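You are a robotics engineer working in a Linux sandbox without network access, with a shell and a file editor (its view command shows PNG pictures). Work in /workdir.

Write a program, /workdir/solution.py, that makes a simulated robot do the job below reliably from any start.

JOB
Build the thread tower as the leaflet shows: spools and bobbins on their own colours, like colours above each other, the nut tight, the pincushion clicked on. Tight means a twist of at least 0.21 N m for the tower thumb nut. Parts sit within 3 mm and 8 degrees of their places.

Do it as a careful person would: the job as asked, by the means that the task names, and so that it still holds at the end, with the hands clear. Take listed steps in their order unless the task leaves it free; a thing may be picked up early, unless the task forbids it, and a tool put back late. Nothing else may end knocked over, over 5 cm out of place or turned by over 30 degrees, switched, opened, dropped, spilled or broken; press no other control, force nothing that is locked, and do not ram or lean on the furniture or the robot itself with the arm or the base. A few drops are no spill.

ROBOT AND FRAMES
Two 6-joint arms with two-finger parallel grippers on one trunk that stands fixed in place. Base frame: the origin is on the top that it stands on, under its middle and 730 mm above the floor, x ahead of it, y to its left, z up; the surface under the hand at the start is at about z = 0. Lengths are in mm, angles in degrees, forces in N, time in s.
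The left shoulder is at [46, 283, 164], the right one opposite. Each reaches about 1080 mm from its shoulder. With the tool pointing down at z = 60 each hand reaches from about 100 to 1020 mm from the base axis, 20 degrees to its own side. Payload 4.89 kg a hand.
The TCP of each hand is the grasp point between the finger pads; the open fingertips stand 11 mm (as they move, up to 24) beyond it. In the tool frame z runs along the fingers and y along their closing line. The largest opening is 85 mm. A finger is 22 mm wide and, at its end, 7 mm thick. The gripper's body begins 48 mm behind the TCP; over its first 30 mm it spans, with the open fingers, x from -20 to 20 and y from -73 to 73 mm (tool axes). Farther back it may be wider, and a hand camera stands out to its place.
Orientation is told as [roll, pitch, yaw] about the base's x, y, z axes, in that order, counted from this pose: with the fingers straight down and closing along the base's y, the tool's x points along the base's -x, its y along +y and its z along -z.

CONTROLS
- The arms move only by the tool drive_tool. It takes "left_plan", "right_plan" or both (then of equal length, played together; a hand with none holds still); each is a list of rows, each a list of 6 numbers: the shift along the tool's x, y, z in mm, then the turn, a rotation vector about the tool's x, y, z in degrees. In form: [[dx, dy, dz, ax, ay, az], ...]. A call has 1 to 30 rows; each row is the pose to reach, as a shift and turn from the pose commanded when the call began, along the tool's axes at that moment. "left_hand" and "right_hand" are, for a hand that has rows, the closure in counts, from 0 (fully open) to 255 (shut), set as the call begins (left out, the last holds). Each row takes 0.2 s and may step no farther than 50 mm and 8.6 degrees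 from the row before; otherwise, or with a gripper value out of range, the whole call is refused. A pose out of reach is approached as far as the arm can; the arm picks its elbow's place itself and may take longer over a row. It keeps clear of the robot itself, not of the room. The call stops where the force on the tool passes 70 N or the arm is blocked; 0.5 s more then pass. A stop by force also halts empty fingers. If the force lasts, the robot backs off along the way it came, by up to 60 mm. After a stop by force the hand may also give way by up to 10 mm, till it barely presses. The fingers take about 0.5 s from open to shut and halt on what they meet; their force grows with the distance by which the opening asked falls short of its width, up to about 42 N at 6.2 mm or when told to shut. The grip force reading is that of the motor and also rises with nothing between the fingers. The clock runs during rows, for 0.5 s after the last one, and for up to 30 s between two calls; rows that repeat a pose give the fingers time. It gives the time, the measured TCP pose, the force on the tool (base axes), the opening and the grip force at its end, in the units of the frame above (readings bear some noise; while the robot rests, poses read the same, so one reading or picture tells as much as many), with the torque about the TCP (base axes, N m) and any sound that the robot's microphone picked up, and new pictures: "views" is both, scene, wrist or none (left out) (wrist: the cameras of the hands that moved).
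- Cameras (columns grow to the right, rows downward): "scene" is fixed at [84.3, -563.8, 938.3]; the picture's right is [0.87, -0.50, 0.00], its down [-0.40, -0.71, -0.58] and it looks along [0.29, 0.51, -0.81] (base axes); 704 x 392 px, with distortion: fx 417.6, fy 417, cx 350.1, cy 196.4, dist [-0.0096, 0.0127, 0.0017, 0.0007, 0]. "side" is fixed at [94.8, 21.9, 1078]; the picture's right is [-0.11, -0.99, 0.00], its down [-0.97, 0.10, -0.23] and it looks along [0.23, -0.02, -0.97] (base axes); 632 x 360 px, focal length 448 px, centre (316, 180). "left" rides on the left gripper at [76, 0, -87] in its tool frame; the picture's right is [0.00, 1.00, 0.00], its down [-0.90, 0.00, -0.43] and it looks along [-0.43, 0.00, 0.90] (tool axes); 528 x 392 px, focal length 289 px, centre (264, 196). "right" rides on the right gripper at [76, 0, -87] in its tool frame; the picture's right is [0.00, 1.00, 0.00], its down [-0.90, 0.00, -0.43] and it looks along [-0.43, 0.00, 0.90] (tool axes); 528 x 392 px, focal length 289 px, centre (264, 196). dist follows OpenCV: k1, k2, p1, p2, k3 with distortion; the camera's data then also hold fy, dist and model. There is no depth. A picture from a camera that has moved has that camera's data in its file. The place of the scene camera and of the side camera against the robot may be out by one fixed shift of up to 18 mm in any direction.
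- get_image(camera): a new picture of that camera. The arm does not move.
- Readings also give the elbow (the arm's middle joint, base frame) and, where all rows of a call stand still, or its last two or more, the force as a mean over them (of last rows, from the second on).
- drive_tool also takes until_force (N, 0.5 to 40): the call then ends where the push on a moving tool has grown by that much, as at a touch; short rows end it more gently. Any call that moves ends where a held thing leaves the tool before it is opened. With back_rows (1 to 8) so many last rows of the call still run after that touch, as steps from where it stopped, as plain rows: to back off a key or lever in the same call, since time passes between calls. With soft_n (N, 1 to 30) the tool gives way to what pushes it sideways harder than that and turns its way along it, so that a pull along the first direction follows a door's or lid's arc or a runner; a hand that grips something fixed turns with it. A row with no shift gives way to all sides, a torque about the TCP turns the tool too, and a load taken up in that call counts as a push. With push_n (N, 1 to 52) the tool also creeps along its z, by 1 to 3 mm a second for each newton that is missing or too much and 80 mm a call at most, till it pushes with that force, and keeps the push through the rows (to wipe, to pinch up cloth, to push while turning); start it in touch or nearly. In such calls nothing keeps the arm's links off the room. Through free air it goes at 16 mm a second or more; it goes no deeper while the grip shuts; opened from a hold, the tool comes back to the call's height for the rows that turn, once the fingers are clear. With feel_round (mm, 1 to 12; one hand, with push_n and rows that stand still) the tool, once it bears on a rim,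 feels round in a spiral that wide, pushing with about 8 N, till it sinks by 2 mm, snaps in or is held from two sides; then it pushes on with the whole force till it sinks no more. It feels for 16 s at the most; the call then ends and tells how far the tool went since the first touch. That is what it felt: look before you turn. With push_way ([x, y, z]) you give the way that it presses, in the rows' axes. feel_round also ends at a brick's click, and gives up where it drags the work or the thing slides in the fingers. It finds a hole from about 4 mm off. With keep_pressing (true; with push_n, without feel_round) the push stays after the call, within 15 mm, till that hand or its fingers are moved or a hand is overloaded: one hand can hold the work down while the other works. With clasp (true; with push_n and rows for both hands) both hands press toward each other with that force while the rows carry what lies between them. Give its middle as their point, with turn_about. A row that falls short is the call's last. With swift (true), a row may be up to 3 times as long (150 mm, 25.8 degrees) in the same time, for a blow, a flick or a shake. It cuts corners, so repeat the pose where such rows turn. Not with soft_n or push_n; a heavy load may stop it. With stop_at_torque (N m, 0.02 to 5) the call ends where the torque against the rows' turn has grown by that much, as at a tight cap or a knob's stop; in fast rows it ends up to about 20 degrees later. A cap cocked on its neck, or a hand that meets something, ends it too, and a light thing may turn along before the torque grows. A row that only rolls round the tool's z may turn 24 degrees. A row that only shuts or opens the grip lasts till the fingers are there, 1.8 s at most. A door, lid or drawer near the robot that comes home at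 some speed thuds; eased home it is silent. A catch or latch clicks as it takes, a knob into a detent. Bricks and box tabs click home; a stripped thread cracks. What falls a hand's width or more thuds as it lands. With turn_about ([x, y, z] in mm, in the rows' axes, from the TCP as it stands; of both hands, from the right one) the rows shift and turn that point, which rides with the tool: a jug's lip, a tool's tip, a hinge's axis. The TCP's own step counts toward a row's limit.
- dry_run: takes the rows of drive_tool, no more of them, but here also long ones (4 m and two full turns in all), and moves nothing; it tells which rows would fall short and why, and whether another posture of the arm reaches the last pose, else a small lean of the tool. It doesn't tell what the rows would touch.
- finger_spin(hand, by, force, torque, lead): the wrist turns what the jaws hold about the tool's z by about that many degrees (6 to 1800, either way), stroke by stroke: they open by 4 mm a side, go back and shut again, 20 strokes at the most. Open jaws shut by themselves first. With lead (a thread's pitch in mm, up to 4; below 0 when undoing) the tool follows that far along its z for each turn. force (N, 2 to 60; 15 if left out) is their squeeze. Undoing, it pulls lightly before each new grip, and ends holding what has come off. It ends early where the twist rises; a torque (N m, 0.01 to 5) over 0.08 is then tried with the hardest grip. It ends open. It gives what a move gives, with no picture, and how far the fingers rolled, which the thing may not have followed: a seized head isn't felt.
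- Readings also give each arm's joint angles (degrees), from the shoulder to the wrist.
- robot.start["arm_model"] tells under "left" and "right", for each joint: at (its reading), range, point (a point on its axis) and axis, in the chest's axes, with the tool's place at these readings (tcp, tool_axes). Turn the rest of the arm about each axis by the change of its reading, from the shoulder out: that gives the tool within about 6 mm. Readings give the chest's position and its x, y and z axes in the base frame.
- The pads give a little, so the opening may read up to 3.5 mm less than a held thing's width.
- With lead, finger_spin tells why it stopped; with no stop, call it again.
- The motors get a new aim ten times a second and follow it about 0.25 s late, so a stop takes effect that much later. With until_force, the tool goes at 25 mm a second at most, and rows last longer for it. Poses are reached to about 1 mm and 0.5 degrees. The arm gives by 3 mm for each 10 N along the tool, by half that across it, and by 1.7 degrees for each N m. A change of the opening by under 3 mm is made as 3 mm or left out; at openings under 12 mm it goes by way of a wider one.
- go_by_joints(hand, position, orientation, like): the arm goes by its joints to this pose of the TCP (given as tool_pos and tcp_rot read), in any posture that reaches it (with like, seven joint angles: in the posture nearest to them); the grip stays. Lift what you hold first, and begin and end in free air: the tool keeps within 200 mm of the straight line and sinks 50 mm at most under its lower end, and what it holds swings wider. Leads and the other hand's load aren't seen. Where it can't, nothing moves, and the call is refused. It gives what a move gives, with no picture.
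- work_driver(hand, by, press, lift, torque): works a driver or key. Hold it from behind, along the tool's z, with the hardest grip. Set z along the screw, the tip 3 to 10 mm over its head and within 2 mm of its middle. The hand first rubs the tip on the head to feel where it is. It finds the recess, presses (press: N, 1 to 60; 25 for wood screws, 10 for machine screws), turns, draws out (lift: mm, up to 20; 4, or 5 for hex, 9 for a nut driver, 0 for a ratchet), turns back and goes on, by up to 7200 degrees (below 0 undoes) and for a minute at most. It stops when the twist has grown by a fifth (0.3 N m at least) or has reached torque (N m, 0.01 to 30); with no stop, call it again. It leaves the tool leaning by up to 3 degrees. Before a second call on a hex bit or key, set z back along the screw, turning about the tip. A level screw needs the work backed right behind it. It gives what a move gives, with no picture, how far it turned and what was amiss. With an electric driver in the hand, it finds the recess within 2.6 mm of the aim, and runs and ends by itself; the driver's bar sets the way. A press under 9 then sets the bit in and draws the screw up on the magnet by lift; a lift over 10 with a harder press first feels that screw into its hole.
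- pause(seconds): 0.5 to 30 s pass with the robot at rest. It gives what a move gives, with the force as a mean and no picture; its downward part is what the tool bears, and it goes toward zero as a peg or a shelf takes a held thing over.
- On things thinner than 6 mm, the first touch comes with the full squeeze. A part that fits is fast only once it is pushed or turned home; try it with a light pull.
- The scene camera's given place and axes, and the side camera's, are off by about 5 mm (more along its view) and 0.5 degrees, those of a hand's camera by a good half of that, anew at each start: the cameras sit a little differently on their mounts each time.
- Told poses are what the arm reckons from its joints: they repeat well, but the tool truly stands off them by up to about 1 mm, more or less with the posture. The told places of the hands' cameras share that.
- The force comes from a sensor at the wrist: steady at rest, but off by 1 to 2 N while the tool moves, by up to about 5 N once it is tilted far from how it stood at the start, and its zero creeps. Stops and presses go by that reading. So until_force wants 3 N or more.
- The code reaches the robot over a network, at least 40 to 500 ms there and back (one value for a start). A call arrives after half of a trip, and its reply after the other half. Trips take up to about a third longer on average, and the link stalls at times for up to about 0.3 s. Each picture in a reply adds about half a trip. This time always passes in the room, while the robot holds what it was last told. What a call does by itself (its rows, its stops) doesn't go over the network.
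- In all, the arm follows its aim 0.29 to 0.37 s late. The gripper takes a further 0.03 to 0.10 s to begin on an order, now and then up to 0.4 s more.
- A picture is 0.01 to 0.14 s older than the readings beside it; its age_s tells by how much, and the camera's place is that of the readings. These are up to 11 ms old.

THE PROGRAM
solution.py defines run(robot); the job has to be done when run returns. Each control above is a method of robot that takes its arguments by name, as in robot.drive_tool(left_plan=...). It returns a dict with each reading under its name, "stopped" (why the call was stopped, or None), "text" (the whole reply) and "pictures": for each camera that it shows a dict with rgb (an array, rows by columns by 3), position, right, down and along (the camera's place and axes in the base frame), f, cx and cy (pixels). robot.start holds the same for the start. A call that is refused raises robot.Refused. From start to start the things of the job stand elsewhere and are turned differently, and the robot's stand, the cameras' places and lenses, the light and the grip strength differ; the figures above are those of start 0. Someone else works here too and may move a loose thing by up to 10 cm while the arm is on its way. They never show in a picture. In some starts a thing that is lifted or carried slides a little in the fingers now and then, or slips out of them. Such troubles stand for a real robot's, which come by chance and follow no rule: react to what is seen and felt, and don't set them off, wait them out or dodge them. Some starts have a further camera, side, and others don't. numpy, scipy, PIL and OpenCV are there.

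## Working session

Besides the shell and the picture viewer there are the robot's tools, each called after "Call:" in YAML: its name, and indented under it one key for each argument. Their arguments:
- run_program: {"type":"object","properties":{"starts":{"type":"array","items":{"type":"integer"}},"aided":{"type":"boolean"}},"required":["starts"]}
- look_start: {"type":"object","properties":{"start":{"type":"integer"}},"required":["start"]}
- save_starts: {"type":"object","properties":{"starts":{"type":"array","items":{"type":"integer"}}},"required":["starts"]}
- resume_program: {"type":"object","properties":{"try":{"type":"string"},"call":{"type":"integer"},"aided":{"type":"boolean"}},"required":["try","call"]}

Start 0 reads:
time: 0.0
left_tool_pos: [563.9, 235.5, 301.5]
left_tcp_rot: [0.0, -0.1, 0.0]
left_contact_force: [0.0, 0.0, 0.0]
left_ft_torque: [0.0, 0.0, 0.0]
left_gripper_width: 85.2
left_gripper_force: 0.1
left_joint angles: [5.7, 4.0, 0.0, 92.5, 96.6, 90.0, 5.7]
left_elbow: [89.0, 410.0, 588.0]
right_tool_pos: [531.3, -179.2, 324.0]
right_tcp_rot: [0.1, 0.1, 0.1]
right_contact_force: [0.0, 0.0, 0.0]
right_ft_torque: [0.0, 0.0, 0.0]
right_gripper_width: 85.2
right_gripper_force: 0.0
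right_joint angles: [12.4, 2.8, 0.0, 90.5, 93.2, 89.9, 12.2]
right_elbow: [79.1, -409.1, 589.0]
chest position: [0.1, 0.2, 164.0]
chest axes: [[1.0, 0.0, 0.0], [0.0, 1.0, 0.0], [0.0, 0.0, 1.0]]
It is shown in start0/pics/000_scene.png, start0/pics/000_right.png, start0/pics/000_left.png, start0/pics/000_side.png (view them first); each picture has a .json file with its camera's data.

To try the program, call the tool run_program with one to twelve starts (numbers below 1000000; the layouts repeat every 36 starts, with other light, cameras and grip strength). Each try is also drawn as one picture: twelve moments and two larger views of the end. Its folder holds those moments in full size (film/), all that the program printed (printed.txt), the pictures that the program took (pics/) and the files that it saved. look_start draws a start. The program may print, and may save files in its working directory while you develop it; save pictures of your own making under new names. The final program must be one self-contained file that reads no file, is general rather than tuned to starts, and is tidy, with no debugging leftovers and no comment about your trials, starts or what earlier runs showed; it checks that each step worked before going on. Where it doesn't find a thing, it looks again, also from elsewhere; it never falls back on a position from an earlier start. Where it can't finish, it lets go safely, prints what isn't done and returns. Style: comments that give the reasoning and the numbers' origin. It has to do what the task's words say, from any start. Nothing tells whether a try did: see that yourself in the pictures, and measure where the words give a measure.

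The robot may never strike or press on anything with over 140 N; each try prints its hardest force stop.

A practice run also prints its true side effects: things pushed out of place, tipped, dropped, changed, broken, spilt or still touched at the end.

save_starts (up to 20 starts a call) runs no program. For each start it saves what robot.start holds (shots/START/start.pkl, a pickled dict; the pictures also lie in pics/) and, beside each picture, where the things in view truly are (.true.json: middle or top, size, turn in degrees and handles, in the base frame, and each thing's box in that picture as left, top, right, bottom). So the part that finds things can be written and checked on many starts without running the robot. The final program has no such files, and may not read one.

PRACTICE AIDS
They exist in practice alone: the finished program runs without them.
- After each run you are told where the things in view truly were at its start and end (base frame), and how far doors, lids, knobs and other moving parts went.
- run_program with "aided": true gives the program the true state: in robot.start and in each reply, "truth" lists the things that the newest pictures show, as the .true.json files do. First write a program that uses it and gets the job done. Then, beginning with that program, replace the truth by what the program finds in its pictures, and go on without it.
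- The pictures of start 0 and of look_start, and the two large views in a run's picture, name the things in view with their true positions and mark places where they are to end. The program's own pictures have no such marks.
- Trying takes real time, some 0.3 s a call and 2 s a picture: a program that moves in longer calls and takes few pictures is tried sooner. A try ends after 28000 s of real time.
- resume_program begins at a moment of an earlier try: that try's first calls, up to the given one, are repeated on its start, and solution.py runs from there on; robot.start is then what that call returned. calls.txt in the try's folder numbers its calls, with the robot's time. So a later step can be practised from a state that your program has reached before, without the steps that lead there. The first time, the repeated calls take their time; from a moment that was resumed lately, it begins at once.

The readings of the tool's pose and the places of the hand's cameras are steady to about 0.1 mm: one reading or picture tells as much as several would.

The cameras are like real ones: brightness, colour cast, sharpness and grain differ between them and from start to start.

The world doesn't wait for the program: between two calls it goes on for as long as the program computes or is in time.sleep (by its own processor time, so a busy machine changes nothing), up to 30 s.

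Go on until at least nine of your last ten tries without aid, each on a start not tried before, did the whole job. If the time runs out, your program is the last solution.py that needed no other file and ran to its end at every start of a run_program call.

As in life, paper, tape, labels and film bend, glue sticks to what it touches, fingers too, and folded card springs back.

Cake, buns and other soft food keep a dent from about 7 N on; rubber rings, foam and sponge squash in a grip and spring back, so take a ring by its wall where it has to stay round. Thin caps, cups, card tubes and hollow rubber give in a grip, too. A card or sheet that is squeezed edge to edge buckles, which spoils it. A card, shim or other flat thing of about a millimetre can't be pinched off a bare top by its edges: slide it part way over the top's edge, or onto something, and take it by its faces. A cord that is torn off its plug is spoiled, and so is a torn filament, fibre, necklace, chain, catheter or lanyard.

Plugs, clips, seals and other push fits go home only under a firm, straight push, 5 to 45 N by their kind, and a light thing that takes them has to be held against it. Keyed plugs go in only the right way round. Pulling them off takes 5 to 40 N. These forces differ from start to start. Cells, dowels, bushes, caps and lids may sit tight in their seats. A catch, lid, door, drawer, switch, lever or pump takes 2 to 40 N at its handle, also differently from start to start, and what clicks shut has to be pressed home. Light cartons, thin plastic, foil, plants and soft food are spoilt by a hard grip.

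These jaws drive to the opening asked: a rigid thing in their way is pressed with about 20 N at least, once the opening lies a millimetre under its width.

```bash
cd /workdir; ls -laR . | head -60; cat start0/pics/*.json; nproc; free -g
```

```text
.:
total 16
drwxr-xr-x  4 agent agent 4096 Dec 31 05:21 .
drwxr-xr-x 22 root  root  4096 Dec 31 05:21 ..
drwxr-xr-x  2 agent agent 4096 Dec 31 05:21 pics
drwxr-xr-x  3 agent agent 4096 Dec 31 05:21 start0

./pics:
total 8
drwxr-xr-x 2 agent agent 4096 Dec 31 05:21 .
drwxr-xr-x 4 agent agent 4096 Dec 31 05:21 ..

./start0:
total 12
drwxr-xr-x 3 agent agent 4096 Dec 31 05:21 .
drwxr-xr-x 4 agent agent 4096 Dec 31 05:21 ..
drwxr-xr-x 2 agent agent 4096 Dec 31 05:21 pics

./start0/pics:
total 1336
drwxr-xr-x 2 agent agent   4096 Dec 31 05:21 .
drwxr-xr-x 3 agent agent   4096 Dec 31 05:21 ..
-rw-r--r-- 1 agent agent    193 Jan  1  1970 000_left.json
-rw-r--r-- 1 agent agent 302054 Jan  1  1970 000_left.png
-rw-r--r-- 1 agent agent    194 Jan  1  1970 000_right.json
-rw-r--r-- 1 agent agent 246755 Jan  1  1970 000_right.png
-rw-r--r-- 1 agent agent    273 Jan  1  1970 000_scene.json
-rw-r--r-- 1 agent agent 424288 Jan  1  1970 000_scene.png
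-rw-r--r-- 1 agent agent    194 Jan  1  1970 000_side.json
-rw-r--r-- 1 agent agent 362977 Jan  1  1970 000_side.png
{"position": [487.5, 235.5, 388.7], "right": [-0.0006, 1.0, -0.0009], "down": [0.9023, 0.001, 0.4311], "along": [0.4311, -0.0006, -0.9023], "f": 289.1, "cx": 264.0, "cy": 196.0, "age_s": 0.053}{"position": [455.1, -178.1, 411.2], "right": [-0.0032, 1.0, -0.0002], "down": [0.9032, 0.0029, 0.4293], "along": [0.4293, 0.0012, -0.9032], "f": 289.1, "cx": 264.0, "cy": 196.0, "age_s": 0.045}{"position": [84.3, -563.8, 938.3], "right": [0.8676, -0.4972, 0.0], "down": [-0.4041, -0.7052, -0.5826], "along": [0.2897, 0.5055, -0.8128], "f": 417.6, "cx": 350.1, "cy": 196.4, "fy": 417.0, "dist": [-0.0096, 0.0127, 0.0017, 0.0007, 0], "model": "radial", "age_s": 0.069}{"position": [94.8, 21.9, 1078.0], "right": [-0.1066, -0.9943, 0.0], "down": [-0.9675, 0.1037, -0.2306], "along": [0.2293, -0.0246, -0.973], "f": 448.3, "cx": 316.0, "cy": 180.0, "age_s": 0.104}2
               total        used        free      shared  buff/cache   available
Mem:               3           0           3           0           0           3
Swap:              0           0           0
```

View /workdir/start0/pics/000_scene.png

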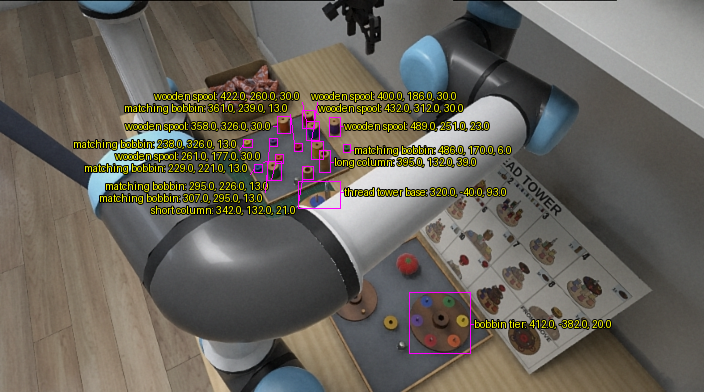

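View /workdir/start0/pics/000_right.png

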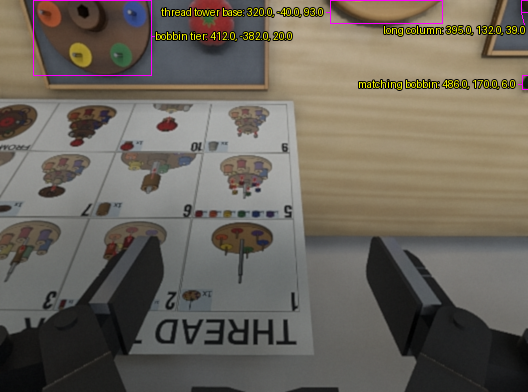

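View /workdir/start0/pics/000_left.png

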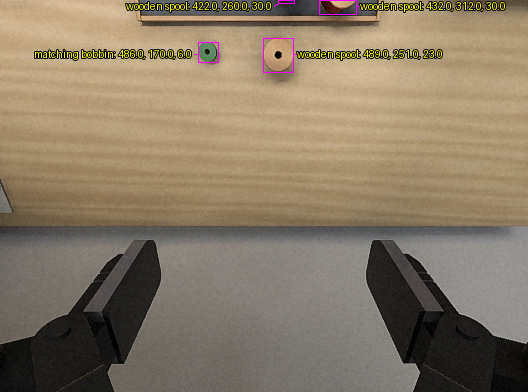

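View /workdir/start0/pics/000_side.png

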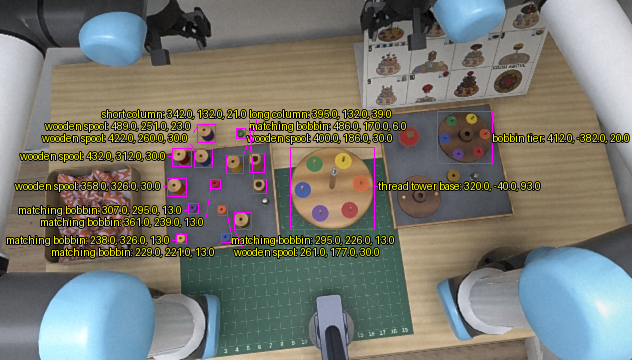

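Call:
save_starts:
  starts: [0,1,2,3,4,5,6,7,8,9,10,11,12,13,14,15,16,17,18,19]

```text
shots/0: start.pkl, pics/000_scene.true.json, pics/000_right.true.json, pics/000_left.true.json, pics/000_side.true.json
shots/1: start.pkl, pics/000_scene.true.json, pics/000_right.true.json, pics/000_left.true.json, pics/000_side.true.json
shots/2: start.pkl, pics/000_scene.true.json, pics/000_right.true.json, pics/000_left.true.json, pics/000_side.true.json
shots/3: start.pkl, pics/000_scene.true.json, pics/000_right.true.json, pics/000_left.true.json, pics/000_side.true.json
shots/4: start.pkl, pics/000_scene.true.json, pics/000_right.true.json, pics/000_left.true.json, pics/000_side.true.json
shots/5: start.pkl, pics/000_scene.true.json, pics/000_right.true.json, pics/000_left.true.json, pics/000_side.true.json
shots/6: start.pkl, pics/000_scene.true.json, pics/000_right.true.json, pics/000_left.true.json, pics/000_side.true.json
shots/7: start.pkl, pics/000_scene.true.json, pics/000_right.true.json, pics/000_left.true.json, pics/000_side.true.json
shots/8: start.pkl, pics/000_scene.true.json, pics/000_right.true.json, pics/000_left.true.json, pics/000_side.true.json
shots/9: start.pkl, pics/000_scene.true.json, pics/000_right.true.json, pics/000_left.true.json, pics/000_side.true.json
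shots/10: start.pkl, pics/000_scene.true.json, pics/000_right.true.json, pics/000_left.true.json, pics/000_side.true.json
shots/11: start.pkl, pics/000_scene.true.json, pics/000_right.true.json, pics/000_left.true.json, pics/000_side.true.json
shots/12: start.pkl, pics/000_scene.true.json, pics/000_right.true.json, pics/000_left.true.json, pics/000_side.true.json
shots/13: start.pkl, pics/000_scene.true.json, pics/000_right.true.json, pics/000_left.true.json, pics/000_side.true.json
shots/14: start.pkl, pics/000_scene.true.json, pics/000_right.true.json, pics/000_left.true.json, pics/000_side.true.json
shots/15: start.pkl, pics/000_scene.true.json, pics/000_right.true.json, pics/000_left.true.json, pics/000_side.true.json
shots/16: start.pkl, pics/000_scene.true.json, pics/000_right.true.json, pics/000_left.true.json, pics/000_side.true.json
shots/17: start.pkl, pics/000_scene.true.json, pics/000_right.true.json, pics/000_left.true.json, pics/000_side.true.json
shots/18: start.pkl, pics/000_scene.true.json, pics/000_right.true.json, pics/000_left.true.json, pics/000_side.true.json
shots/19: start.pkl, pics/000_scene.true.json, pics/000_right.true.json, pics/000_left.true.json, pics/000_side.true.json
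```

```bash
cd /workdir; ls -R shots/0 shots/1; cat shots/0/pics/000_side.true.json; echo; python3 -c "
import pickle
s=pickle.load(open('shots/0/start.pkl','rb'))
for k,v in s.items():
    if k=='pictures':
        for c,p in v.items(): print(c,{a:(b if a!='rgb' else b.shape) for a,b in p.items()})
    else: print(k,v)
"; python3 -V; pip list 2>/dev/null
```

```text
shots/0:
pics
start.pkl

shots/0/pics:
000_left.json
000_left.png
000_left.true.json
000_right.json
000_right.png
000_right.true.json
000_scene.json
000_scene.png
000_scene.true.json
000_side.json
000_side.png
000_side.true.json

shots/1:
pics
start.pkl

shots/1/pics:
000_left.json
000_left.png
000_left.true.json
000_right.json
000_right.png
000_right.true.json
000_scene.json
000_scene.png
000_scene.true.json
000_side.json
000_side.png
000_side.true.json
{"time_s": 0.0, "things": [{"name": "thread tower base", "centre": [320.0, -40.0, 93.0], "size": [200.0, 200.0, 186.0], "yaw": -90.0, "tilt": 0, "foot_top_z": [0.0, 186.0], "box": [290, 147, 374, 229]}, {"name": "wooden spool", "centre": [432.0, 312.0, 30.0], "size": [32.0, 30.0, 46.0], "yaw": 177.0, "tilt": 0, "foot_top_z": [7.0, 53.0], "box": [172, 148, 191, 166]}, {"name": "matching bobbin", "centre": [361.0, 239.0, 13.0], "size": [20.0, 20.0, 12.0], "yaw": 133.0, "tilt": 0, "foot_top_z": [7.0, 19.0], "box": [210, 179, 220, 188]}, {"name": "wooden spool", "centre": [358.0, 326.0, 30.0], "size": [32.0, 30.0, 46.0], "yaw": -90.0, "tilt": 0, "foot_top_z": [7.0, 53.0], "box": [167, 178, 186, 196]}, {"name": "matching bobbin", "centre": [295.0, 226.0, 13.0], "size": [20.0, 20.0, 12.0], "yaw": -179.0, "tilt": 0, "foot_top_z": [7.0, 19.0], "box": [217, 205, 227, 215]}, {"name": "wooden spool", "centre": [400.0, 186.0, 30.0], "size": [32.0, 30.0, 46.0], "yaw":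 -31.0, "tilt": 0, "foot_top_z": [7.0, 53.0], "box": [226, 155, 243, 173]}, {"name": "matching bobbin", "centre": [238.0, 326.0, 13.0], "size": [20.0, 20.0, 12.0], "yaw": -90.0, "tilt": 0, "foot_top_z": [7.0, 19.0], "box": [176, 234, 186, 243]}, {"name": "wooden spool", "centre": [261.0, 177.0, 30.0], "size": [32.0, 30.0, 46.0], "yaw": -101.0, "tilt": 0, "foot_top_z": [7.0, 53.0], "box": [234, 212, 251, 229]}, {"name": "matching bobbin", "centre": [486.0, 170.0, 6.0], "size": [20.0, 20.0, 12.0], "yaw": -153.0, "tilt": 0, "foot_top_z": [0.0, 12.0], "box": [236, 128, 245, 138]}, {"name": "wooden spool", "centre": [422.0, 260.0, 30.0], "size": [32.0, 30.0, 46.0], "yaw": -90.0, "tilt": 0, "foot_top_z": [7.0, 53.0], "box": [194, 149, 212, 167]}, {"name": "matching bobbin", "centre": [229.0, 221.0, 13.0], "size": [20.0, 20.0, 12.0], "yaw": -171.0, "tilt": 0, "foot_top_z": [7.0, 19.0], "box": [221, 233, 231, 242]}, {"name": "wooden spool", "centre": [489.0, 251.0, 23.0], "size": [32.0, 30.0, 46.0], "yaw": -58.0, "tilt": 0, "foot_top_z": [0.0, 46.0], "box": [197, 124, 215, 142]}, {"name": "matching bobbin", "centre": [307.0, 295.0, 13.0], "size": [20.0, 20.0, 12.0], "yaw": -56.0, "tilt": 0, "foot_top_z": [7.0, 19.0], "box": [188, 203, 198, 213]}, {"name": "long column", "centre": [395.0, 132.0, 39.0], "size": [28.0, 26.0, 64.0], "yaw": -3.0, "tilt": 0, "foot_top_z": [7.0, 71.0], "box": [249, 153, 264, 172]}, {"name": "short column", "centre": [342.0, 132.0, 21.0], "size": [28.0, 26.0, 28.0], "yaw": -90.0, "tilt": 0, "foot_top_z": [7.0, 35.0], "box": [253, 179, 266, 193]}, {"name": "bobbin tier", "centre": [412.0, -382.0, 20.0], "size": [132.0, 132.0, 26.0], "yaw": -90.0, "tilt": 0, "foot_top_z": [7.0, 33.0], "box": [437, 111, 492, 163]}]}
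stopped None
text time: 0.0
left_tool_pos: [563.9, 235.5, 301.5]
left_tcp_rot: [0.0, -0.1, 0.0]
left_contact_force: [0.0, 0.0, 0.0]
left_ft_torque: [0.0, 0.0, 0.0]
left_gripper_width: 85.2
left_gripper_force: 0.1
left_joint angles: [5.7, 4.0, 0.0, 92.5, 96.6, 90.0, 5.7]
left_elbow: [89.0, 410.0, 588.0]
right_tool_pos: [531.3, -179.2, 324.0]
right_tcp_rot: [0.1, 0.1, 0.1]
right_contact_force: [0.0, 0.0, 0.0]
right_ft_torque: [0.0, 0.0, 0.0]
right_gripper_width: 85.2
right_gripper_force: 0.0
right_joint angles: [12.4, 2.8, 0.0, 90.5, 93.2, 89.9, 12.2]
right_elbow: [79.1, -409.1, 589.0]
chest position: [0.1, 0.2, 164.0]
chest axes: [[1.0, 0.0, 0.0], [0.0, 1.0, 0.0], [0.0, 0.0, 1.0]]
time 0.0
left_tool_pos [563.9, 235.5, 301.5]
left_tcp_rot [0.0, -0.1, 0.0]
left_contact_force [0.0, 0.0, 0.0]
left_ft_torque [0.0, 0.0, 0.0]
left_gripper_width 85.2
left_gripper_force 0.1
left_joint angles [5.7, 4.0, 0.0, 92.5, 96.6, 90.0, 5.7]
left_elbow [89.0, 410.0, 588.0]
right_tool_pos [531.3, -179.2, 324.0]
right_tcp_rot [0.1, 0.1, 0.1]
right_contact_force [0.0, 0.0, 0.0]
right_ft_torque [0.0, 0.0, 0.0]
right_gripper_width 85.2
right_gripper_force 0.0
right_joint angles [12.4, 2.8, 0.0, 90.5, 93.2, 89.9, 12.2]
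right_elbow [79.1, -409.1, 589.0]
chest position [0.1, 0.2, 164.0]
chest axes [[1.0, 0.0, 0.0], [0.0, 1.0, 0.0], [0.0, 0.0, 1.0]]
scene {'position': array([  84.3, -563.8,  938.3]), 'right': array([ 0.8676, -0.4972,  0.    ]), 'down': array([-0.4041, -0.7052, -0.5826]), 'along': array([ 0.2897,  0.5055, -0.8128]), 'f': 417.6, 'cx': 350.1, 'cy': 196.4, 'fy': 417.0, 'dist': array([-0.0096,  0.0127,  0.0017,  0.0007,  0.    ]), 'model': 'radial', 'age_s': 0.069, 'rgb': (392, 704, 3)}
right {'position': array([ 455.1, -178.1,  411.2]), 'right': array([-3.2e-03,  1.0e+00, -2.0e-04]), 'down': array([0.9032, 0.0029, 0.4293]), 'along': array([ 0.4293,  0.0012, -0.9032]), 'f': 289.1, 'cx': 264.0, 'cy': 196.0, 'age_s': 0.045, 'rgb': (392, 528, 3)}
left {'position': array([487.5, 235.5, 388.7]), 'right': array([-6.e-04,  1.e+00, -9.e-04]), 'down': array([0.9023, 0.001 , 0.4311]), 'along': array([ 4.311e-01, -6.000e-04, -9.023e-01]), 'f': 289.1, 'cx': 264.0, 'cy': 196.0, 'age_s': 0.053, 'rgb': (392, 528, 3)}
side {'position': array([  94.8,   21.9, 1078. ]), 'right': array([-0.1066, -0.9943,  0.    ]), 'down': array([-0.9675,  0.1037, -0.2306]), 'along': array([ 0.2293, -0.0246, -0.973 ]), 'f': 448.3, 'cx': 316.0, 'cy': 180.0, 'age_s': 0.104, 'rgb': (360, 632, 3)}
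arm_model {'left': {'at': [5.66, 4.03, 0.0, 92.49, 96.58, 90.01, 5.66], 'range': [[-170.0, 170.0], [-95.0, 112.0], [0.0, 0.0], [2.0, 164.0], [-66.0, 273.0], [-170.0, 170.0], [-175.0, 175.0]], 'point': [[60.0, 420.0, 0.0], [46.4, 282.7, 0.0], [46.4, 282.7, 0.0], [89.0, 410.1, 424.0], [476.6, 371.7, 379.5], [464.0, 245.3, 379.5], [563.7, 235.4, 279.6]], 'axis': [[0.0, 0.0, -1.0], [0.0987, 0.9951, 0.0], [0.0, 0.0, 0.0], [0.0987, 0.9951, 0.0], [-0.0987, -0.9951, 0.0], [0.9951, -0.0987, 0.0011], [-0.0011, -0.0001, 1.0]], 'slides': [False, False, False, False, False, False, False], 'tcp': [563.8, 235.5, 137.6], 'tool_axes': [[-1.0, 0.0, -0.0011], [0.0, 1.0, 0.0001], [0.0011, 0.0001, -1.0]]}, 'right': {'at': [12.38, 2.83, 0.0, 90.45, 93.24, 89.94, 12.24], 'range': [[-170.0, 170.0], [-95.0, 112.0], [0.0, 0.0], [2.0, 164.0], [-66.0, 273.0], [-170.0, 170.0], [-175.0, 175.0]], 'point': [[60.0, -420.0, 0.0], [30.4, -285.2, 0.0], [30.4, -285.2, 0.0], [79.0, -408.7, 424.5], [461.2, -324.8, 402.1], [434.0, -200.7, 402.1], [531.6, -179.2, 302.0]], 'axis': [[0.0, 0.0, 1.0], [-0.2144, 0.9767, 0.0], [0.0, 0.0, 0.0], [-0.2144, 0.9767, 0.0], [0.2144, -0.9767, 0.0], [-0.9767, -0.2144, 0.0007], [-0.0009, 0.0009, -1.0]], 'slides': [False, False, False, False, False, False, False], 'tcp': [531.5, -179.0, 160.0], 'tool_axes': [[-1.0, -0.0024, 0.0009], [-0.0024, 1.0, 0.0009], [-0.0009, 0.0009, -1.0]]}}
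Python 3.13.15
```

```bash
cd /workdir; mkdir -p tmp; python3 -c "
import pickle,cv2,numpy as np,scipy
print(cv2.__version__,np.__version__,scipy.__version__)
ims=[]
for i in range(20):
    s=pickle.load(open(f'shots/{i}/start.pkl','rb'))
    print(i,s['left_tool_pos'],s['right_tool_pos'],s['chest position'],{c:(p['rgb'].shape[:2],p['f'],list(p['position'])) for c,p in s['pictures'].items() if c in('side','scene')}.__repr__().replace('np.float64',''), s['pictures']['left']['f'],s['pictures']['left']['rgb'].shape, s['pictures']['left'].get('dist'))
    if 'side' in s['pictures']: ims.append(cv2.resize(s['pictures']['side']['rgb'][...,::-1],(632,360)))
for k in range(0,len(ims),6):
    g=ims[k:k+6]
    while len(g)<6:g.append(g[0]*0)
    cv2.imwrite(f'tmp/side{k//6}.png',np.vstack([np.hstack(g[j:j+2]) for j in (0,2,4)]))
"
```

```text
4.12.0 2.3.5 1.16.1
0 [563.9, 235.5, 301.5] [531.3, -179.2, 324.0] [0.1, 0.2, 164.0] {'scene': ((392, 704), 417.6, [(84.3), (-563.8), (938.3)]), 'side': ((360, 632), 448.3, [(94.8), (21.9), (1078.0)])} 289.1 (392, 528, 3) None
1 [499.0, 255.8, 272.8] [508.4, -237.5, 260.0] [-0.1, -0.1, 164.0] {'scene': ((392, 704), 516.9, [(-1.2), (687.9), (634.9)]), 'side': ((360, 632), 424.1, [(9.5), (171.1), (1025.5)])} 289.1 (392, 528, 3) None
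2 [567.2, 215.5, 283.1] [552.7, -238.1, 313.7] [0.1, -0.1, 164.0] {'scene': ((392, 704), 516.9, [(54.9), (668.5), (669.8)]), 'side': ((360, 632), 489.8, [(-37.8), (70.4), (1033.5)])} 289.1 (392, 528, 3) None
3 [620.4, 435.3, 286.8] [555.4, -80.3, 246.6] [0.1, -0.1, 164.0] {'scene': ((392, 704), 252.2, [(-88.1), (5.2), (824.3)]), 'side': ((360, 632), 490.1, [(175.0), (-29.4), (1150.7)])} 289.1 (392, 528, 3) None
4 [570.8, 235.3, 315.4] [617.6, -341.9, 275.2] [-0.1, 0.0, 164.0] {'scene': ((392, 704), 509.4, [(198.0), (773.7), (1124.6)]), 'side': ((360, 632), 445.8, [(-17.7), (-38.5), (1035.3)])} 289.1 (392, 528, 3) None
5 [516.6, 389.2, 323.3] [554.6, -85.0, 351.2] [-0.0, -0.0, 164.0] {'scene': ((392, 704), 445.0, [(268.3), (829.7), (662.9)]), 'side': ((360, 632), 476.5, [(19.2), (185.2), (1070.1)])} 289.1 (392, 528, 3) None
6 [552.4, 545.8, 257.1] [601.3, -68.2, 245.2] [-0.0, 0.2, 164.0] {'scene': ((392, 704), 516.9, [(101.3), (898.1), (640.8)]), 'side': ((360, 632), 381.6, [(-20.5), (-53.5), (1066.2)])} 289.1 (392, 528, 3) None
7 [632.2, 321.0, 344.3] [546.9, -238.5, 307.1] [-0.0, -0.1, 164.1] {'scene': ((392, 704), 423.5, [(30.1), (-196.6), (1094.4)]), 'side': ((360, 632), 494.5, [(308.0), (352.8), (1423.8)])} 289.1 (392, 528, 3) None
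8 [567.0, 428.3, 269.1] [544.3, -134.7, 333.0] [0.2, -0.1, 164.1] {'scene': ((392, 704), 516.9, [(342.2), (1016.6), (1010.2)]), 'side': ((360, 632), 437.4, [(-27.0), (-4.7), (1126.0)])} 289.1 (392, 528, 3) None
9 [600.8, 338.7, 260.5] [635.0, -218.6, 248.0] [-0.1, 0.1, 164.0] {'scene': ((392, 704), 493.4, [(17.4), (765.7), (426.3)]), 'side': ((360, 632), 404.1, [(14.5), (10.6), (1054.3)])} 289.1 (392, 528, 3) None
10 [538.1, 158.3, 345.8] [526.7, -193.4, 248.4] [0.0, -0.0, 164.2] {'scene': ((392, 704), 516.9, [(179.2), (746.7), (1132.9)]), 'side': ((360, 632), 484.9, [(41.9), (-95.0), (1056.8)])} 289.1 (392, 528, 3) None
11 [631.4, 421.9, 277.6] [557.4, -67.1, 344.8] [0.2, 0.1, 164.0] {'scene': ((392, 704), 516.9, [(-216.6), (592.1), (767.6)]), 'side': ((360, 632), 358.5, [(231.5), (-147.8), (1154.0)])} 289.1 (392, 528, 3) None
12 [505.2, 244.1, 315.9] [517.6, -216.0, 335.3] [-0.1, 0.0, 164.0] {'scene': ((392, 704), 261.1, [(-88.6), (-2.9), (823.8)]), 'side': ((360, 632), 448.8, [(137.8), (756.9), (531.5)])} 289.1 (392, 528, 3) None
13 [498.8, 256.9, 330.6] [658.9, -236.9, 278.1] [-0.1, -0.0, 164.0] {'scene': ((392, 704), 505.1, [(149.8), (772.0), (1085.0)]), 'side': ((360, 632), 434.2, [(-5.1), (688.1), (516.2)])} 289.1 (392, 528, 3) None
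14 [673.0, 257.4, 272.4] [510.0, -232.2, 255.4] [0.1, 0.0, 164.0] {'scene': ((392, 704), 505.0, [(194.0), (695.5), (677.2)]), 'side': ((360, 632), 378.4, [(-50.3), (-13.6), (1026.1)])} 289.1 (392, 528, 3) None
15 [543.5, 139.0, 269.8] [516.9, -217.8, 335.2] [0.1, 0.1, 164.1] {'scene': ((392, 704), 491.8, [(402.6), (673.0), (634.9)]), 'side': ((360, 632), 494.5, [(39.3), (-140.9), (1078.0)])} 289.1 (392, 528, 3) None
16 [508.9, 236.2, 283.7] [630.1, -264.8, 277.3] [-0.1, -0.1, 163.9] {'scene': ((392, 704), 478.3, [(305.6), (734.8), (654.2)]), 'side': ((360, 632), 412.2, [(25.5), (124.0), (1051.7)])} 289.1 (392, 528, 3) None
17 [555.8, 425.1, 333.8] [559.1, -49.5, 296.2] [0.1, 0.1, 164.0] {'scene': ((392, 704), 516.9, [(29.0), (764.0), (720.8)]), 'side': ((360, 632), 436.8, [(63.4), (-161.5), (1119.7)])} 289.1 (392, 528, 3) None
18 [519.3, 213.7, 282.4] [536.7, -163.7, 311.0] [0.1, -0.1, 163.9] {'scene': ((392, 704), 516.9, [(157.3), (683.5), (705.7)]), 'side': ((360, 632), 438.9, [(35.4), (-3.9), (1073.3)])} 289.1 (392, 528, 3) None
19 [694.7, 378.0, 261.3] [533.1, -174.7, 330.5] [-0.2, -0.2, 163.9] {'scene': ((392, 704), 425.5, [(321.1), (710.9), (825.5)]), 'side': ((360, 632), 395.7, [(48.3), (-84.3), (1141.3)])} 289.1 (392, 528, 3) None
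```

View /workdir/tmp/side0.png

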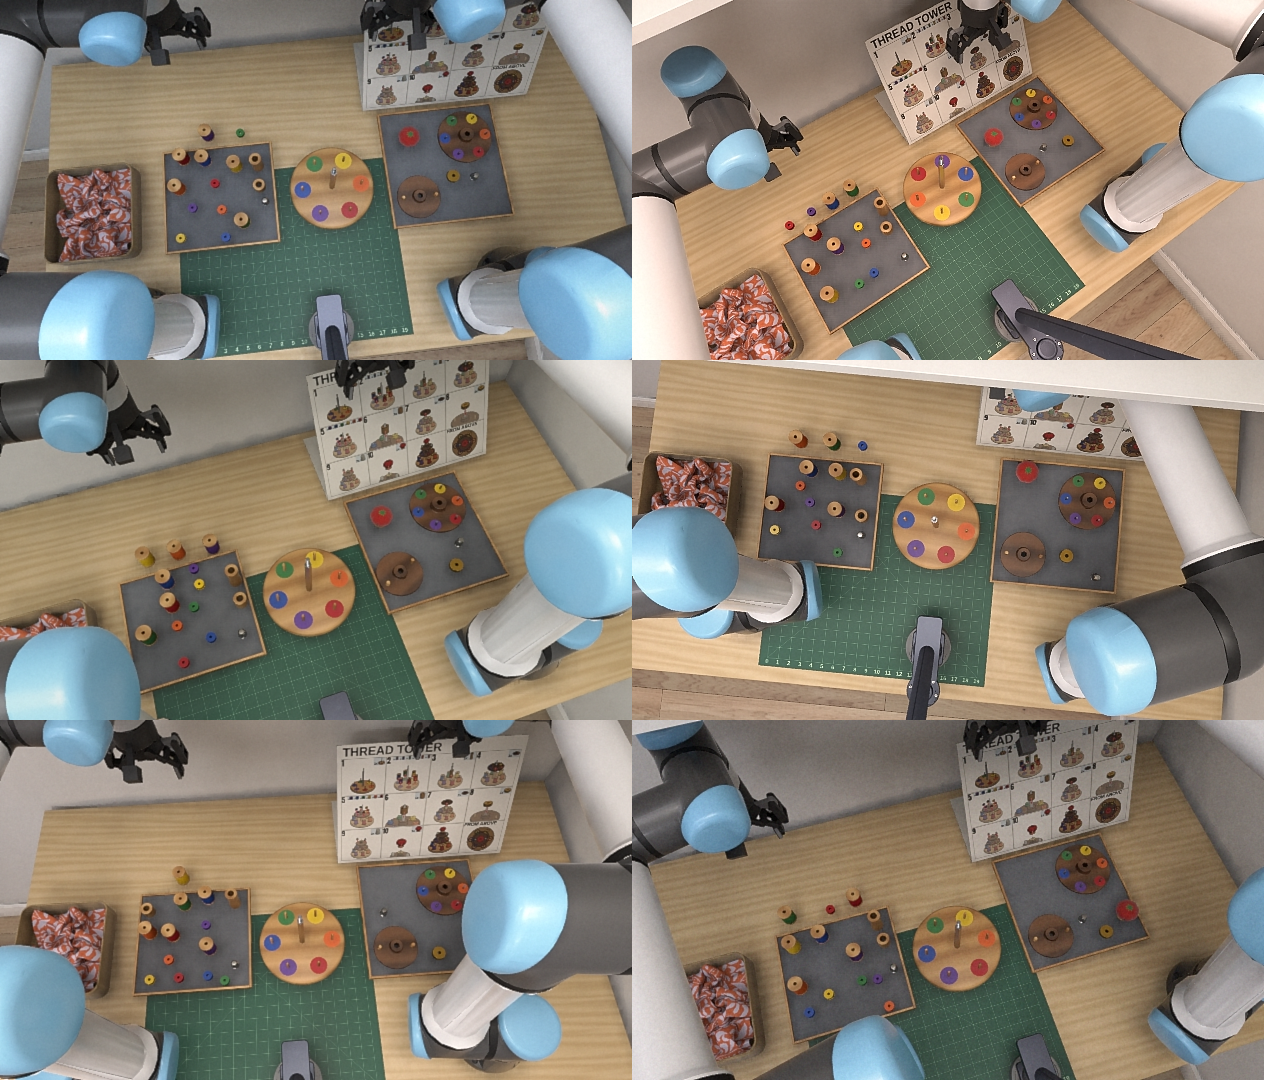

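View /workdir/tmp/side1.png

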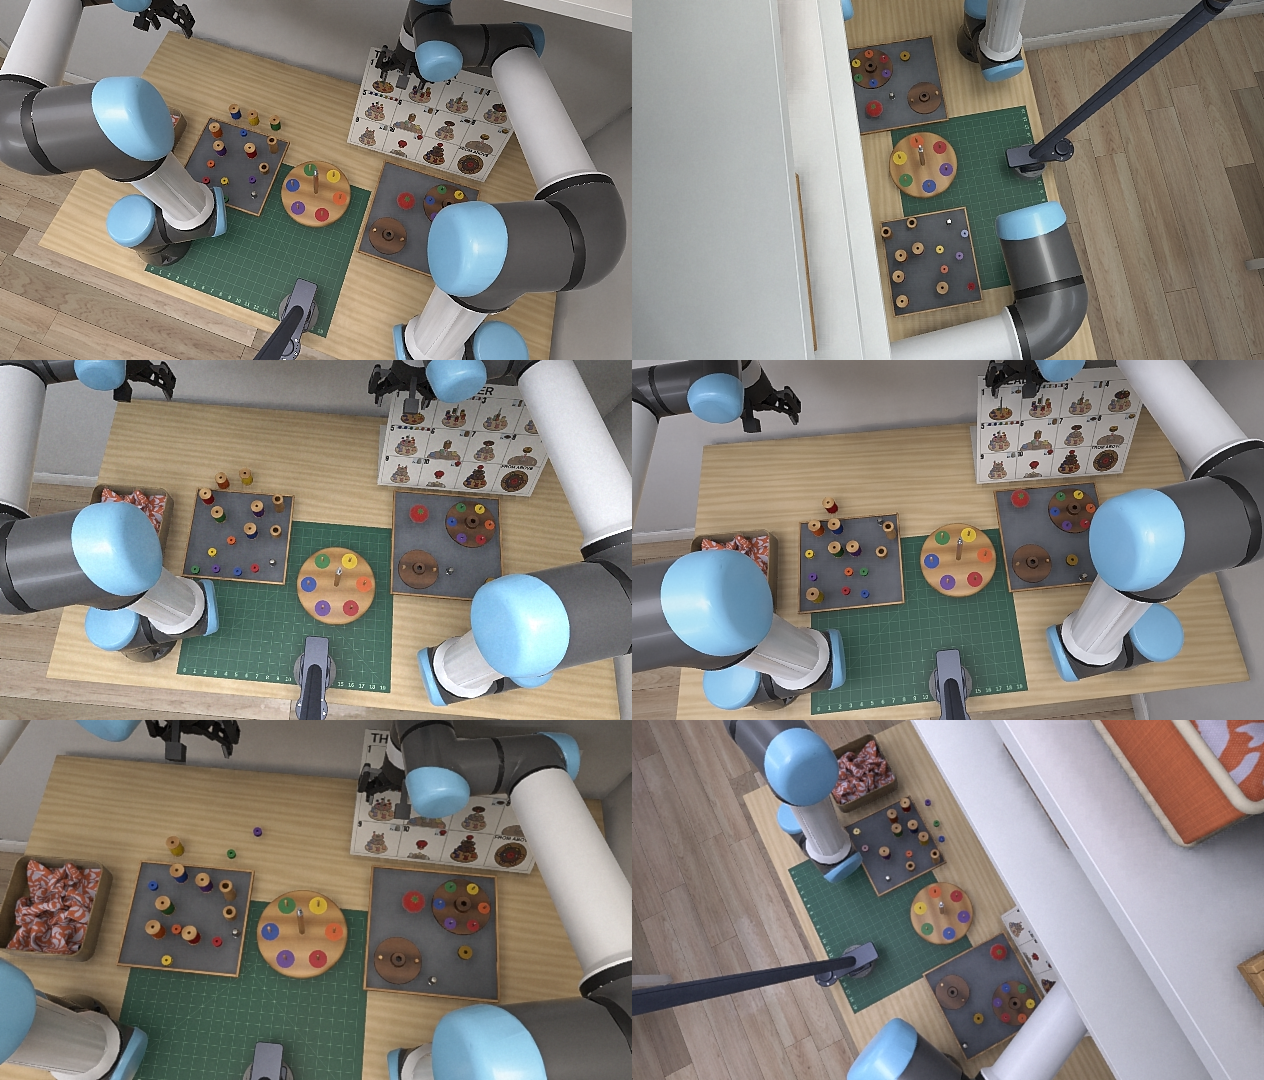

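```bash
cd /workdir; cat > tmp/truths.py <<'E'
import json,glob,sys
for i in range(int(sys.argv[1]),int(sys.argv[2])):
    seen={}
    for f in glob.glob(f'shots/{i}/pics/*.true.json'):
        for t in json.load(open(f))['things']:
            seen[(t['name'],tuple(t['centre']))]=t
    print(i,'|',' '.join(f"{t['name'].split()[-1][:4] if 'column' not in t['name'] else t['name'][:4]}({t['centre'][0]:.0f},{t['centre'][1]:.0f},{t['centre'][2]:.0f};{t['yaw']:.0f}{' T%d'%t['tilt'] if t['tilt'] else ''})" for k,t in sorted(seen.items())))
    print('   ',{ (t['name'],tuple(t['size'])) for t in seen.values()})
E
python3 tmp/truths.py 0 20
python3 -c "
import pickle,cv2
s=pickle.load(open('/workdir/shots/0/start.pkl','rb'))
im=s['pictures']['right']['rgb'][::-1,::-1,::-1]
cv2.imwrite('/workdir/tmp/a.png',cv2.resize(im,None,fx=2.5,fy=2.5,interpolation=cv2.INTER_CUBIC))"
```

```text
0 | tier(412,-382,20;-90) long(395,132,39;-3) bobb(229,221,13;-171) bobb(238,326,13;-90) bobb(295,226,13;-179) bobb(307,295,13;-56) bobb(361,239,13;133) bobb(486,170,6;-153) shor(342,132,21;-90) base(320,-40,93;-90) spoo(261,177,30;-101) spoo(358,326,30;-90) spoo(400,186,30;-31) spoo(422,260,30;-90) spoo(432,312,30;177) spoo(489,251,23;-58)
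    {('short column', (28.0, 26.0, 28.0)), ('matching bobbin', (20.0, 20.0, 12.0)), ('bobbin tier', (132.0, 132.0, 26.0)), ('thread tower base', (200.0, 200.0, 186.0)), ('long column', (28.0, 26.0, 64.0)), ('wooden spool', (32.0, 30.0, 46.0))}
1 | tier(412,-382,20;-90) long(390,115,39;-122) bobb(265,253,13;-44) bobb(268,212,13;99) bobb(340,192,13;144) bobb(387,187,13;-135) bobb(489,327,6;-153) bobb(490,266,6;-114) shor(342,132,21;-90) base(358,-41,93;86) spoo(278,320,30;89) spoo(358,326,30;-90) spoo(369,255,30;-119) spoo(429,284,30;-40) spoo(480,211,23;-39) spoo(482,152,23;-82)
    {('short column', (28.0, 26.0, 28.0)), ('matching bobbin', (20.0, 20.0, 12.0)), ('bobbin tier', (132.0, 132.0, 26.0)), ('thread tower base', (200.0, 200.0, 186.0)), ('long column', (28.0, 26.0, 64.0)), ('wooden spool', (32.0, 30.0, 46.0))}
2 | tier(412,-382,20;-90) long(381,117,39;-64) bobb(238,260,13;-90) bobb(272,196,13;3) bobb(318,258,13;110) bobb(348,216,13;-43) bobb(395,194,13;20) bobb(435,198,13;-147) shor(329,117,21;106) base(308,-30,93;-88) spoo(312,319,30;-65) spoo(366,260,30;-8) spoo(422,260,30;-90) spoo(477,147,23;-31) spoo(488,225,23;-2) spoo(493,294,23;112)
    {('short column', (28.0, 26.0, 28.0)), ('matching bobbin', (20.0, 20.0, 12.0)), ('bobbin tier', (132.0, 132.0, 26.0)), ('thread tower base', (200.0, 200.0, 186.0)), ('long column', (28.0, 26.0, 64.0)), ('wooden spool', (32.0, 30.0, 46.0))}
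3 | tier(362,-332,20;-90) long(363,194,39;-120) bobb(189,228,13;30) bobb(227,377,13;-159) bobb(247,284,13;-107) bobb(298,304,13;78) bobb(334,330,13;86) bobb(442,199,6;-76) shor(277,180,21;-99) base(271,9,93;-95) spoo(285,237,30;68) spoo(285,378,30;-152) spoo(372,244,30;-90) spoo(372,310,30;-90) spoo(440,344,23;-44) spoo(441,267,23;110)
    {('short column', (28.0, 26.0, 28.0)), ('matching bobbin', (20.0, 20.0, 12.0)), ('bobbin tier', (132.0, 132.0, 26.0)), ('thread tower base', (200.0, 200.0, 186.0)), ('long column', (28.0, 26.0, 64.0)), ('wooden spool', (32.0, 30.0, 46.0))}
4 | tier(412,-382,20;-90) long(415,132,39;-90) bobb(224,155,13;159) bobb(238,194,13;-90) bobb(238,260,13;-90) bobb(238,326,13;-90) bobb(282,285,13;29) bobb(362,201,13;-115) shor(407,339,21;141) base(303,-26,93;-91) spoo(303,191,30;-75) spoo(342,279,30;-117) spoo(352,333,30;-67) spoo(419,254,30;-136) spoo(432,197,30;117) spoo(493,264,23;25)
    {('short column', (28.0, 26.0, 28.0)), ('matching bobbin', (20.0, 20.0, 12.0)), ('bobbin tier', (132.0, 132.0, 26.0)), ('thread tower base', (200.0, 200.0, 186.0)), ('long column', (28.0, 26.0, 64.0)), ('wooden spool', (32.0, 30.0, 46.0))}
5 | tier(412,-282,20;-90) long(415,232,39;-90) bobb(224,250,13;177) bobb(260,418,13;-33) bobb(287,370,13;50) bobb(289,260,13;-95) bobb(296,294,13;-90) bobb(485,329,6;172) shor(370,226,21;-77) base(310,71,93;-92) spoo(320,428,30;-17) spoo(358,294,30;-90) spoo(416,426,30;-151) spoo(422,360,30;-90) spoo(491,267,23;-130) spoo(492,425,23;104)
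    {('short column', (28.0, 26.0, 28.0)), ('matching bobbin', (20.0, 20.0, 12.0)), ('bobbin tier', (132.0, 132.0, 26.0)), ('thread tower base', (200.0, 200.0, 186.0)), ('long column', (28.0, 26.0, 64.0)), ('wooden spool', (32.0, 30.0, 46.0))}
6 | tier(408,-300,20;-90) long(415,232,39;-90) bobb(220,306,13;92) bobb(255,381,13;155) bobb(270,329,13;157) bobb(301,255,13;116) bobb(307,390,13;-156) bobb(435,339,13;-148) shor(342,232,21;-90) base(324,66,93;-87) spoo(356,378,30;-84) spoo(379,289,30;-78) spoo(408,415,30;2) spoo(489,328,23;-19) spoo(489,389,23;-143) spoo(493,257,23;47)
    {('short column', (28.0, 26.0, 28.0)), ('matching bobbin', (20.0, 20.0, 12.0)), ('bobbin tier', (132.0, 132.0, 26.0)), ('thread tower base', (200.0, 200.0, 186.0)), ('long column', (28.0, 26.0, 64.0)), ('wooden spool', (32.0, 30.0, 46.0))}
7 | tier(412,-382,20;-90) long(436,137,39;-63) bobb(222,172,13;-17) bobb(231,319,13;-178) bobb(248,231,13;111) bobb(296,260,13;-90) bobb(299,204,13;-140) bobb(494,265,6;139) shor(364,118,21;-164) base(305,-50,93;-85) spoo(310,310,30;19) spoo(358,194,30;-90) spoo(407,205,30;-19) spoo(422,260,30;-90) spoo(422,326,30;-90) spoo(494,194,23;-82)
    {('short column', (28.0, 26.0, 28.0)), ('matching bobbin', (20.0, 20.0, 12.0)), ('bobbin tier', (132.0, 132.0, 26.0)), ('thread tower base', (200.0, 200.0, 186.0)), ('long column', (28.0, 26.0, 64.0)), ('wooden spool', (32.0, 30.0, 46.0))}
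8 | tier(412,-382,20;-90) long(415,132,39;-90) bobb(224,328,13;-110) bobb(228,219,13;11) bobb(231,276,13;130) bobb(241,176,13;-76) bobb(274,292,13;92) bobb(310,247,13;-105) shor(342,132,21;-90) base(215,-36,93;-85) spoo(335,196,30;-153) spoo(373,287,30;174) spoo(398,186,30;-1) spoo(422,326,30;-90) spoo(474,294,23;87) spoo(493,231,23;-45)
    {('short column', (28.0, 26.0, 28.0)), ('matching bobbin', (20.0, 20.0, 12.0)), ('bobbin tier', (132.0, 132.0, 26.0)), ('thread tower base', (200.0, 200.0, 186.0)), ('long column', (28.0, 26.0, 64.0)), ('wooden spool', (32.0, 30.0, 46.0))}
9 | tier(412,-382,20;-90) long(394,118,39;-178) bobb(238,194,13;-90) bobb(251,242,13;155) bobb(296,194,13;-90) bobb(296,326,13;-90) bobb(300,233,13;-111) bobb(359,334,13;-101) shor(341,144,21;-97) base(305,-53,93;-89) spoo(243,315,30;-63) spoo(356,214,30;-6) spoo(358,260,30;-90) spoo(422,260,30;-90) spoo(424,311,30;-59) spoo(488,276,23;31)
    {('short column', (28.0, 26.0, 28.0)), ('matching bobbin', (20.0, 20.0, 12.0)), ('bobbin tier', (132.0, 132.0, 26.0)), ('thread tower base', (200.0, 200.0, 186.0)), ('long column', (28.0, 26.0, 64.0)), ('wooden spool', (32.0, 30.0, 46.0))}
10 | tier(412,-382,20;-90) long(389,141,39;-155) bobb(225,254,13;35) bobb(277,152,13;168) bobb(296,246,13;-87) bobb(393,320,13;-115) bobb(493,156,6;38) bobb(556,102,6;120) shor(342,132,21;-90) base(316,-32,93;-85) spoo(282,206,30;-176) spoo(287,286,30;-172) spoo(343,276,30;-89) spoo(405,199,30;82) spoo(422,260,30;-90) spoo(492,285,23;82)
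    {('short column', (28.0, 26.0, 28.0)), ('matching bobbin', (20.0, 20.0, 12.0)), ('bobbin tier', (132.0, 132.0, 26.0)), ('thread tower base', (200.0, 200.0, 186.0)), ('long column', (28.0, 26.0, 64.0)), ('wooden spool', (32.0, 30.0, 46.0))}
11 | tier(362,-332,20;-90) long(362,184,39;-114) bobb(174,324,13;-90) bobb(174,390,13;-90) bobb(293,240,13;149) bobb(413,239,6;-2) bobb(423,296,6;-9) bobb(432,376,6;-113) shor(278,196,21;-90) base(298,16,93;81) spoo(225,272,30;-152) spoo(294,324,30;-90) spoo(303,376,30;157) spoo(346,310,30;57) spoo(358,258,30;-90) spoo(358,390,30;-90)
    {('short column', (28.0, 26.0, 28.0)), ('matching bobbin', (20.0, 20.0, 12.0)), ('bobbin tier', (132.0, 132.0, 26.0)), ('thread tower base', (200.0, 200.0, 186.0)), ('long column', (28.0, 26.0, 64.0)), ('wooden spool', (32.0, 30.0, 46.0))}
12 | tier(356,-439,20;79) long(415,82,39;-90) bobb(221,234,13;17) bobb(238,276,13;-90) bobb(282,170,13;139) bobb(296,210,13;-90) bobb(296,276,13;-90) bobb(408,221,13;104) shor(362,67,21;19) base(224,-89,93;3) spoo(340,193,30;-32) spoo(360,136,30;28) spoo(397,283,30;68) spoo(422,144,30;-90) spoo(486,224,23;85) spoo(489,123,23;-106)
    {('short column', (28.0, 26.0, 28.0)), ('matching bobbin', (20.0, 20.0, 12.0)), ('bobbin tier', (132.0, 132.0, 26.0)), ('thread tower base', (200.0, 200.0, 186.0)), ('long column', (28.0, 26.0, 64.0)), ('wooden spool', (32.0, 30.0, 46.0))}
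13 | tier(412,-382,20;-90) long(415,132,39;-90) bobb(296,194,13;-90) bobb(296,260,13;-90) bobb(332,270,13;4) bobb(343,165,13;21) bobb(355,205,13;145) bobb(483,258,6;121) shor(310,124,21;81) base(336,-42,93;5) spoo(250,322,30;130) spoo(310,322,30;26) spoo(378,248,30;2) spoo(416,296,30;167) spoo(422,194,30;-90) spoo(489,159,23;94)
    {('short column', (28.0, 26.0, 28.0)), ('matching bobbin', (20.0, 20.0, 12.0)), ('bobbin tier', (132.0, 132.0, 26.0)), ('thread tower base', (200.0, 200.0, 186.0)), ('long column', (28.0, 26.0, 64.0)), ('wooden spool', (32.0, 30.0, 46.0))}
14 | tier(405,-375,20;-91) long(411,115,39;129) bobb(221,157,13;-62) bobb(238,194,13;-90) bobb(238,260,13;-90) bobb(238,326,13;-90) bobb(339,236,13;-3) bobb(494,265,6;-18) shor(342,132,21;-90) base(216,-25,93;176) spoo(283,185,30;110) spoo(302,306,30;28) spoo(336,179,30;-114) spoo(385,322,30;18) spoo(486,316,23;155) spoo(491,173,23;-23)
    {('short column', (28.0, 26.0, 28.0)), ('matching bobbin', (20.0, 20.0, 12.0)), ('bobbin tier', (132.0, 132.0, 26.0)), ('thread tower base', (200.0, 200.0, 186.0)), ('long column', (28.0, 26.0, 64.0)), ('wooden spool', (32.0, 30.0, 46.0))}
15 | tier(412,-432,20;-90) long(411,93,39;-166) bobb(223,170,13;18) bobb(238,210,13;-90) bobb(238,276,13;-90) bobb(288,173,13;-84) bobb(296,276,13;-90) bobb(426,147,13;14) shor(306,87,21;76) base(320,-76,93;-89) spoo(377,152,30;-88) spoo(387,266,30;-57) spoo(422,210,30;-90) spoo(472,251,23;93) spoo(486,188,23;11) spoo(489,132,23;56)
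    {('short column', (28.0, 26.0, 28.0)), ('matching bobbin', (20.0, 20.0, 12.0)), ('bobbin tier', (132.0, 132.0, 26.0)), ('thread tower base', (200.0, 200.0, 186.0)), ('long column', (28.0, 26.0, 64.0)), ('wooden spool', (32.0, 30.0, 46.0))}
16 | tier(412,-382,20;-90) long(415,132,39;-90) bobb(241,239,13;-134) bobb(253,291,13;-9) bobb(265,332,13;14) bobb(294,153,13;-107) bobb(476,261,6;-15) bobb(490,151,6;87) shor(342,132,21;-90) base(239,-44,93;-90) spoo(310,215,30;80) spoo(358,260,30;-90) spoo(420,205,30;-42) spoo(422,260,30;-90) spoo(479,306,23;-5) spoo(487,205,23;60)
    {('short column', (28.0, 26.0, 28.0)), ('matching bobbin', (20.0, 20.0, 12.0)), ('bobbin tier', (132.0, 132.0, 26.0)), ('thread tower base', (200.0, 200.0, 186.0)), ('long column', (28.0, 26.0, 64.0)), ('wooden spool', (32.0, 30.0, 46.0))}
17 | tier(412,-332,20;-90) long(415,182,39;-90) bobb(224,250,13;-176) bobb(230,202,13;-168) bobb(286,282,13;12) bobb(309,356,13;51) bobb(364,376,13;-148) bobb(401,332,13;21) shor(314,175,21;-120) base(304,27,93;-89) spoo(303,234,30;139) spoo(333,307,30;-92) spoo(372,245,30;-175) spoo(490,371,23;-39) spoo(491,212,23;147) spoo(492,302,23;-168)
    {('short column', (28.0, 26.0, 28.0)), ('matching bobbin', (20.0, 20.0, 12.0)), ('bobbin tier', (132.0, 132.0, 26.0)), ('thread tower base', (200.0, 200.0, 186.0)), ('long column', (28.0, 26.0, 64.0)), ('wooden spool', (32.0, 30.0, 46.0))}
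18 | tier(412,-382,20;-90) long(415,132,39;-90) bobb(228,239,13;-45) bobb(279,154,13;-115) bobb(292,334,13;-162) bobb(359,209,13;-151) bobb(483,288,6;119) bobb(484,211,6;-94) shor(358,125,21;15) base(277,-33,93;-2) spoo(236,298,30;112) spoo(289,265,30;-18) spoo(300,198,30;-5) spoo(358,260,30;-90) spoo(412,327,30;102) spoo(422,238,30;176)
    {('short column', (28.0, 26.0, 28.0)), ('matching bobbin', (20.0, 20.0, 12.0)), ('bobbin tier', (132.0, 132.0, 26.0)), ('thread tower base', (200.0, 200.0, 186.0)), ('long column', (28.0, 26.0, 64.0)), ('wooden spool', (32.0, 30.0, 46.0))}
19 | tier(409,-382,20;-89) long(401,144,39;64) bobb(226,199,13;-98) bobb(230,301,13;-114) bobb(243,250,13;124) bobb(300,155,13;-45) bobb(416,244,13;-96) bobb(421,196,13;91) shor(342,132,21;-90) base(300,-42,93;-88) spoo(299,249,30;-91) spoo(305,323,30;-33) spoo(347,222,30;-93) spoo(362,307,30;-91) spoo(482,332,23;12) spoo(486,272,23;97)
    {('short column', (28.0, 26.0, 28.0)), ('matching bobbin', (20.0, 20.0, 12.0)), ('bobbin tier', (132.0, 132.0, 26.0)), ('thread tower base', (200.0, 200.0, 186.0)), ('long column', (28.0, 26.0, 64.0)), ('wooden spool', (32.0, 30.0, 46.0))}
```

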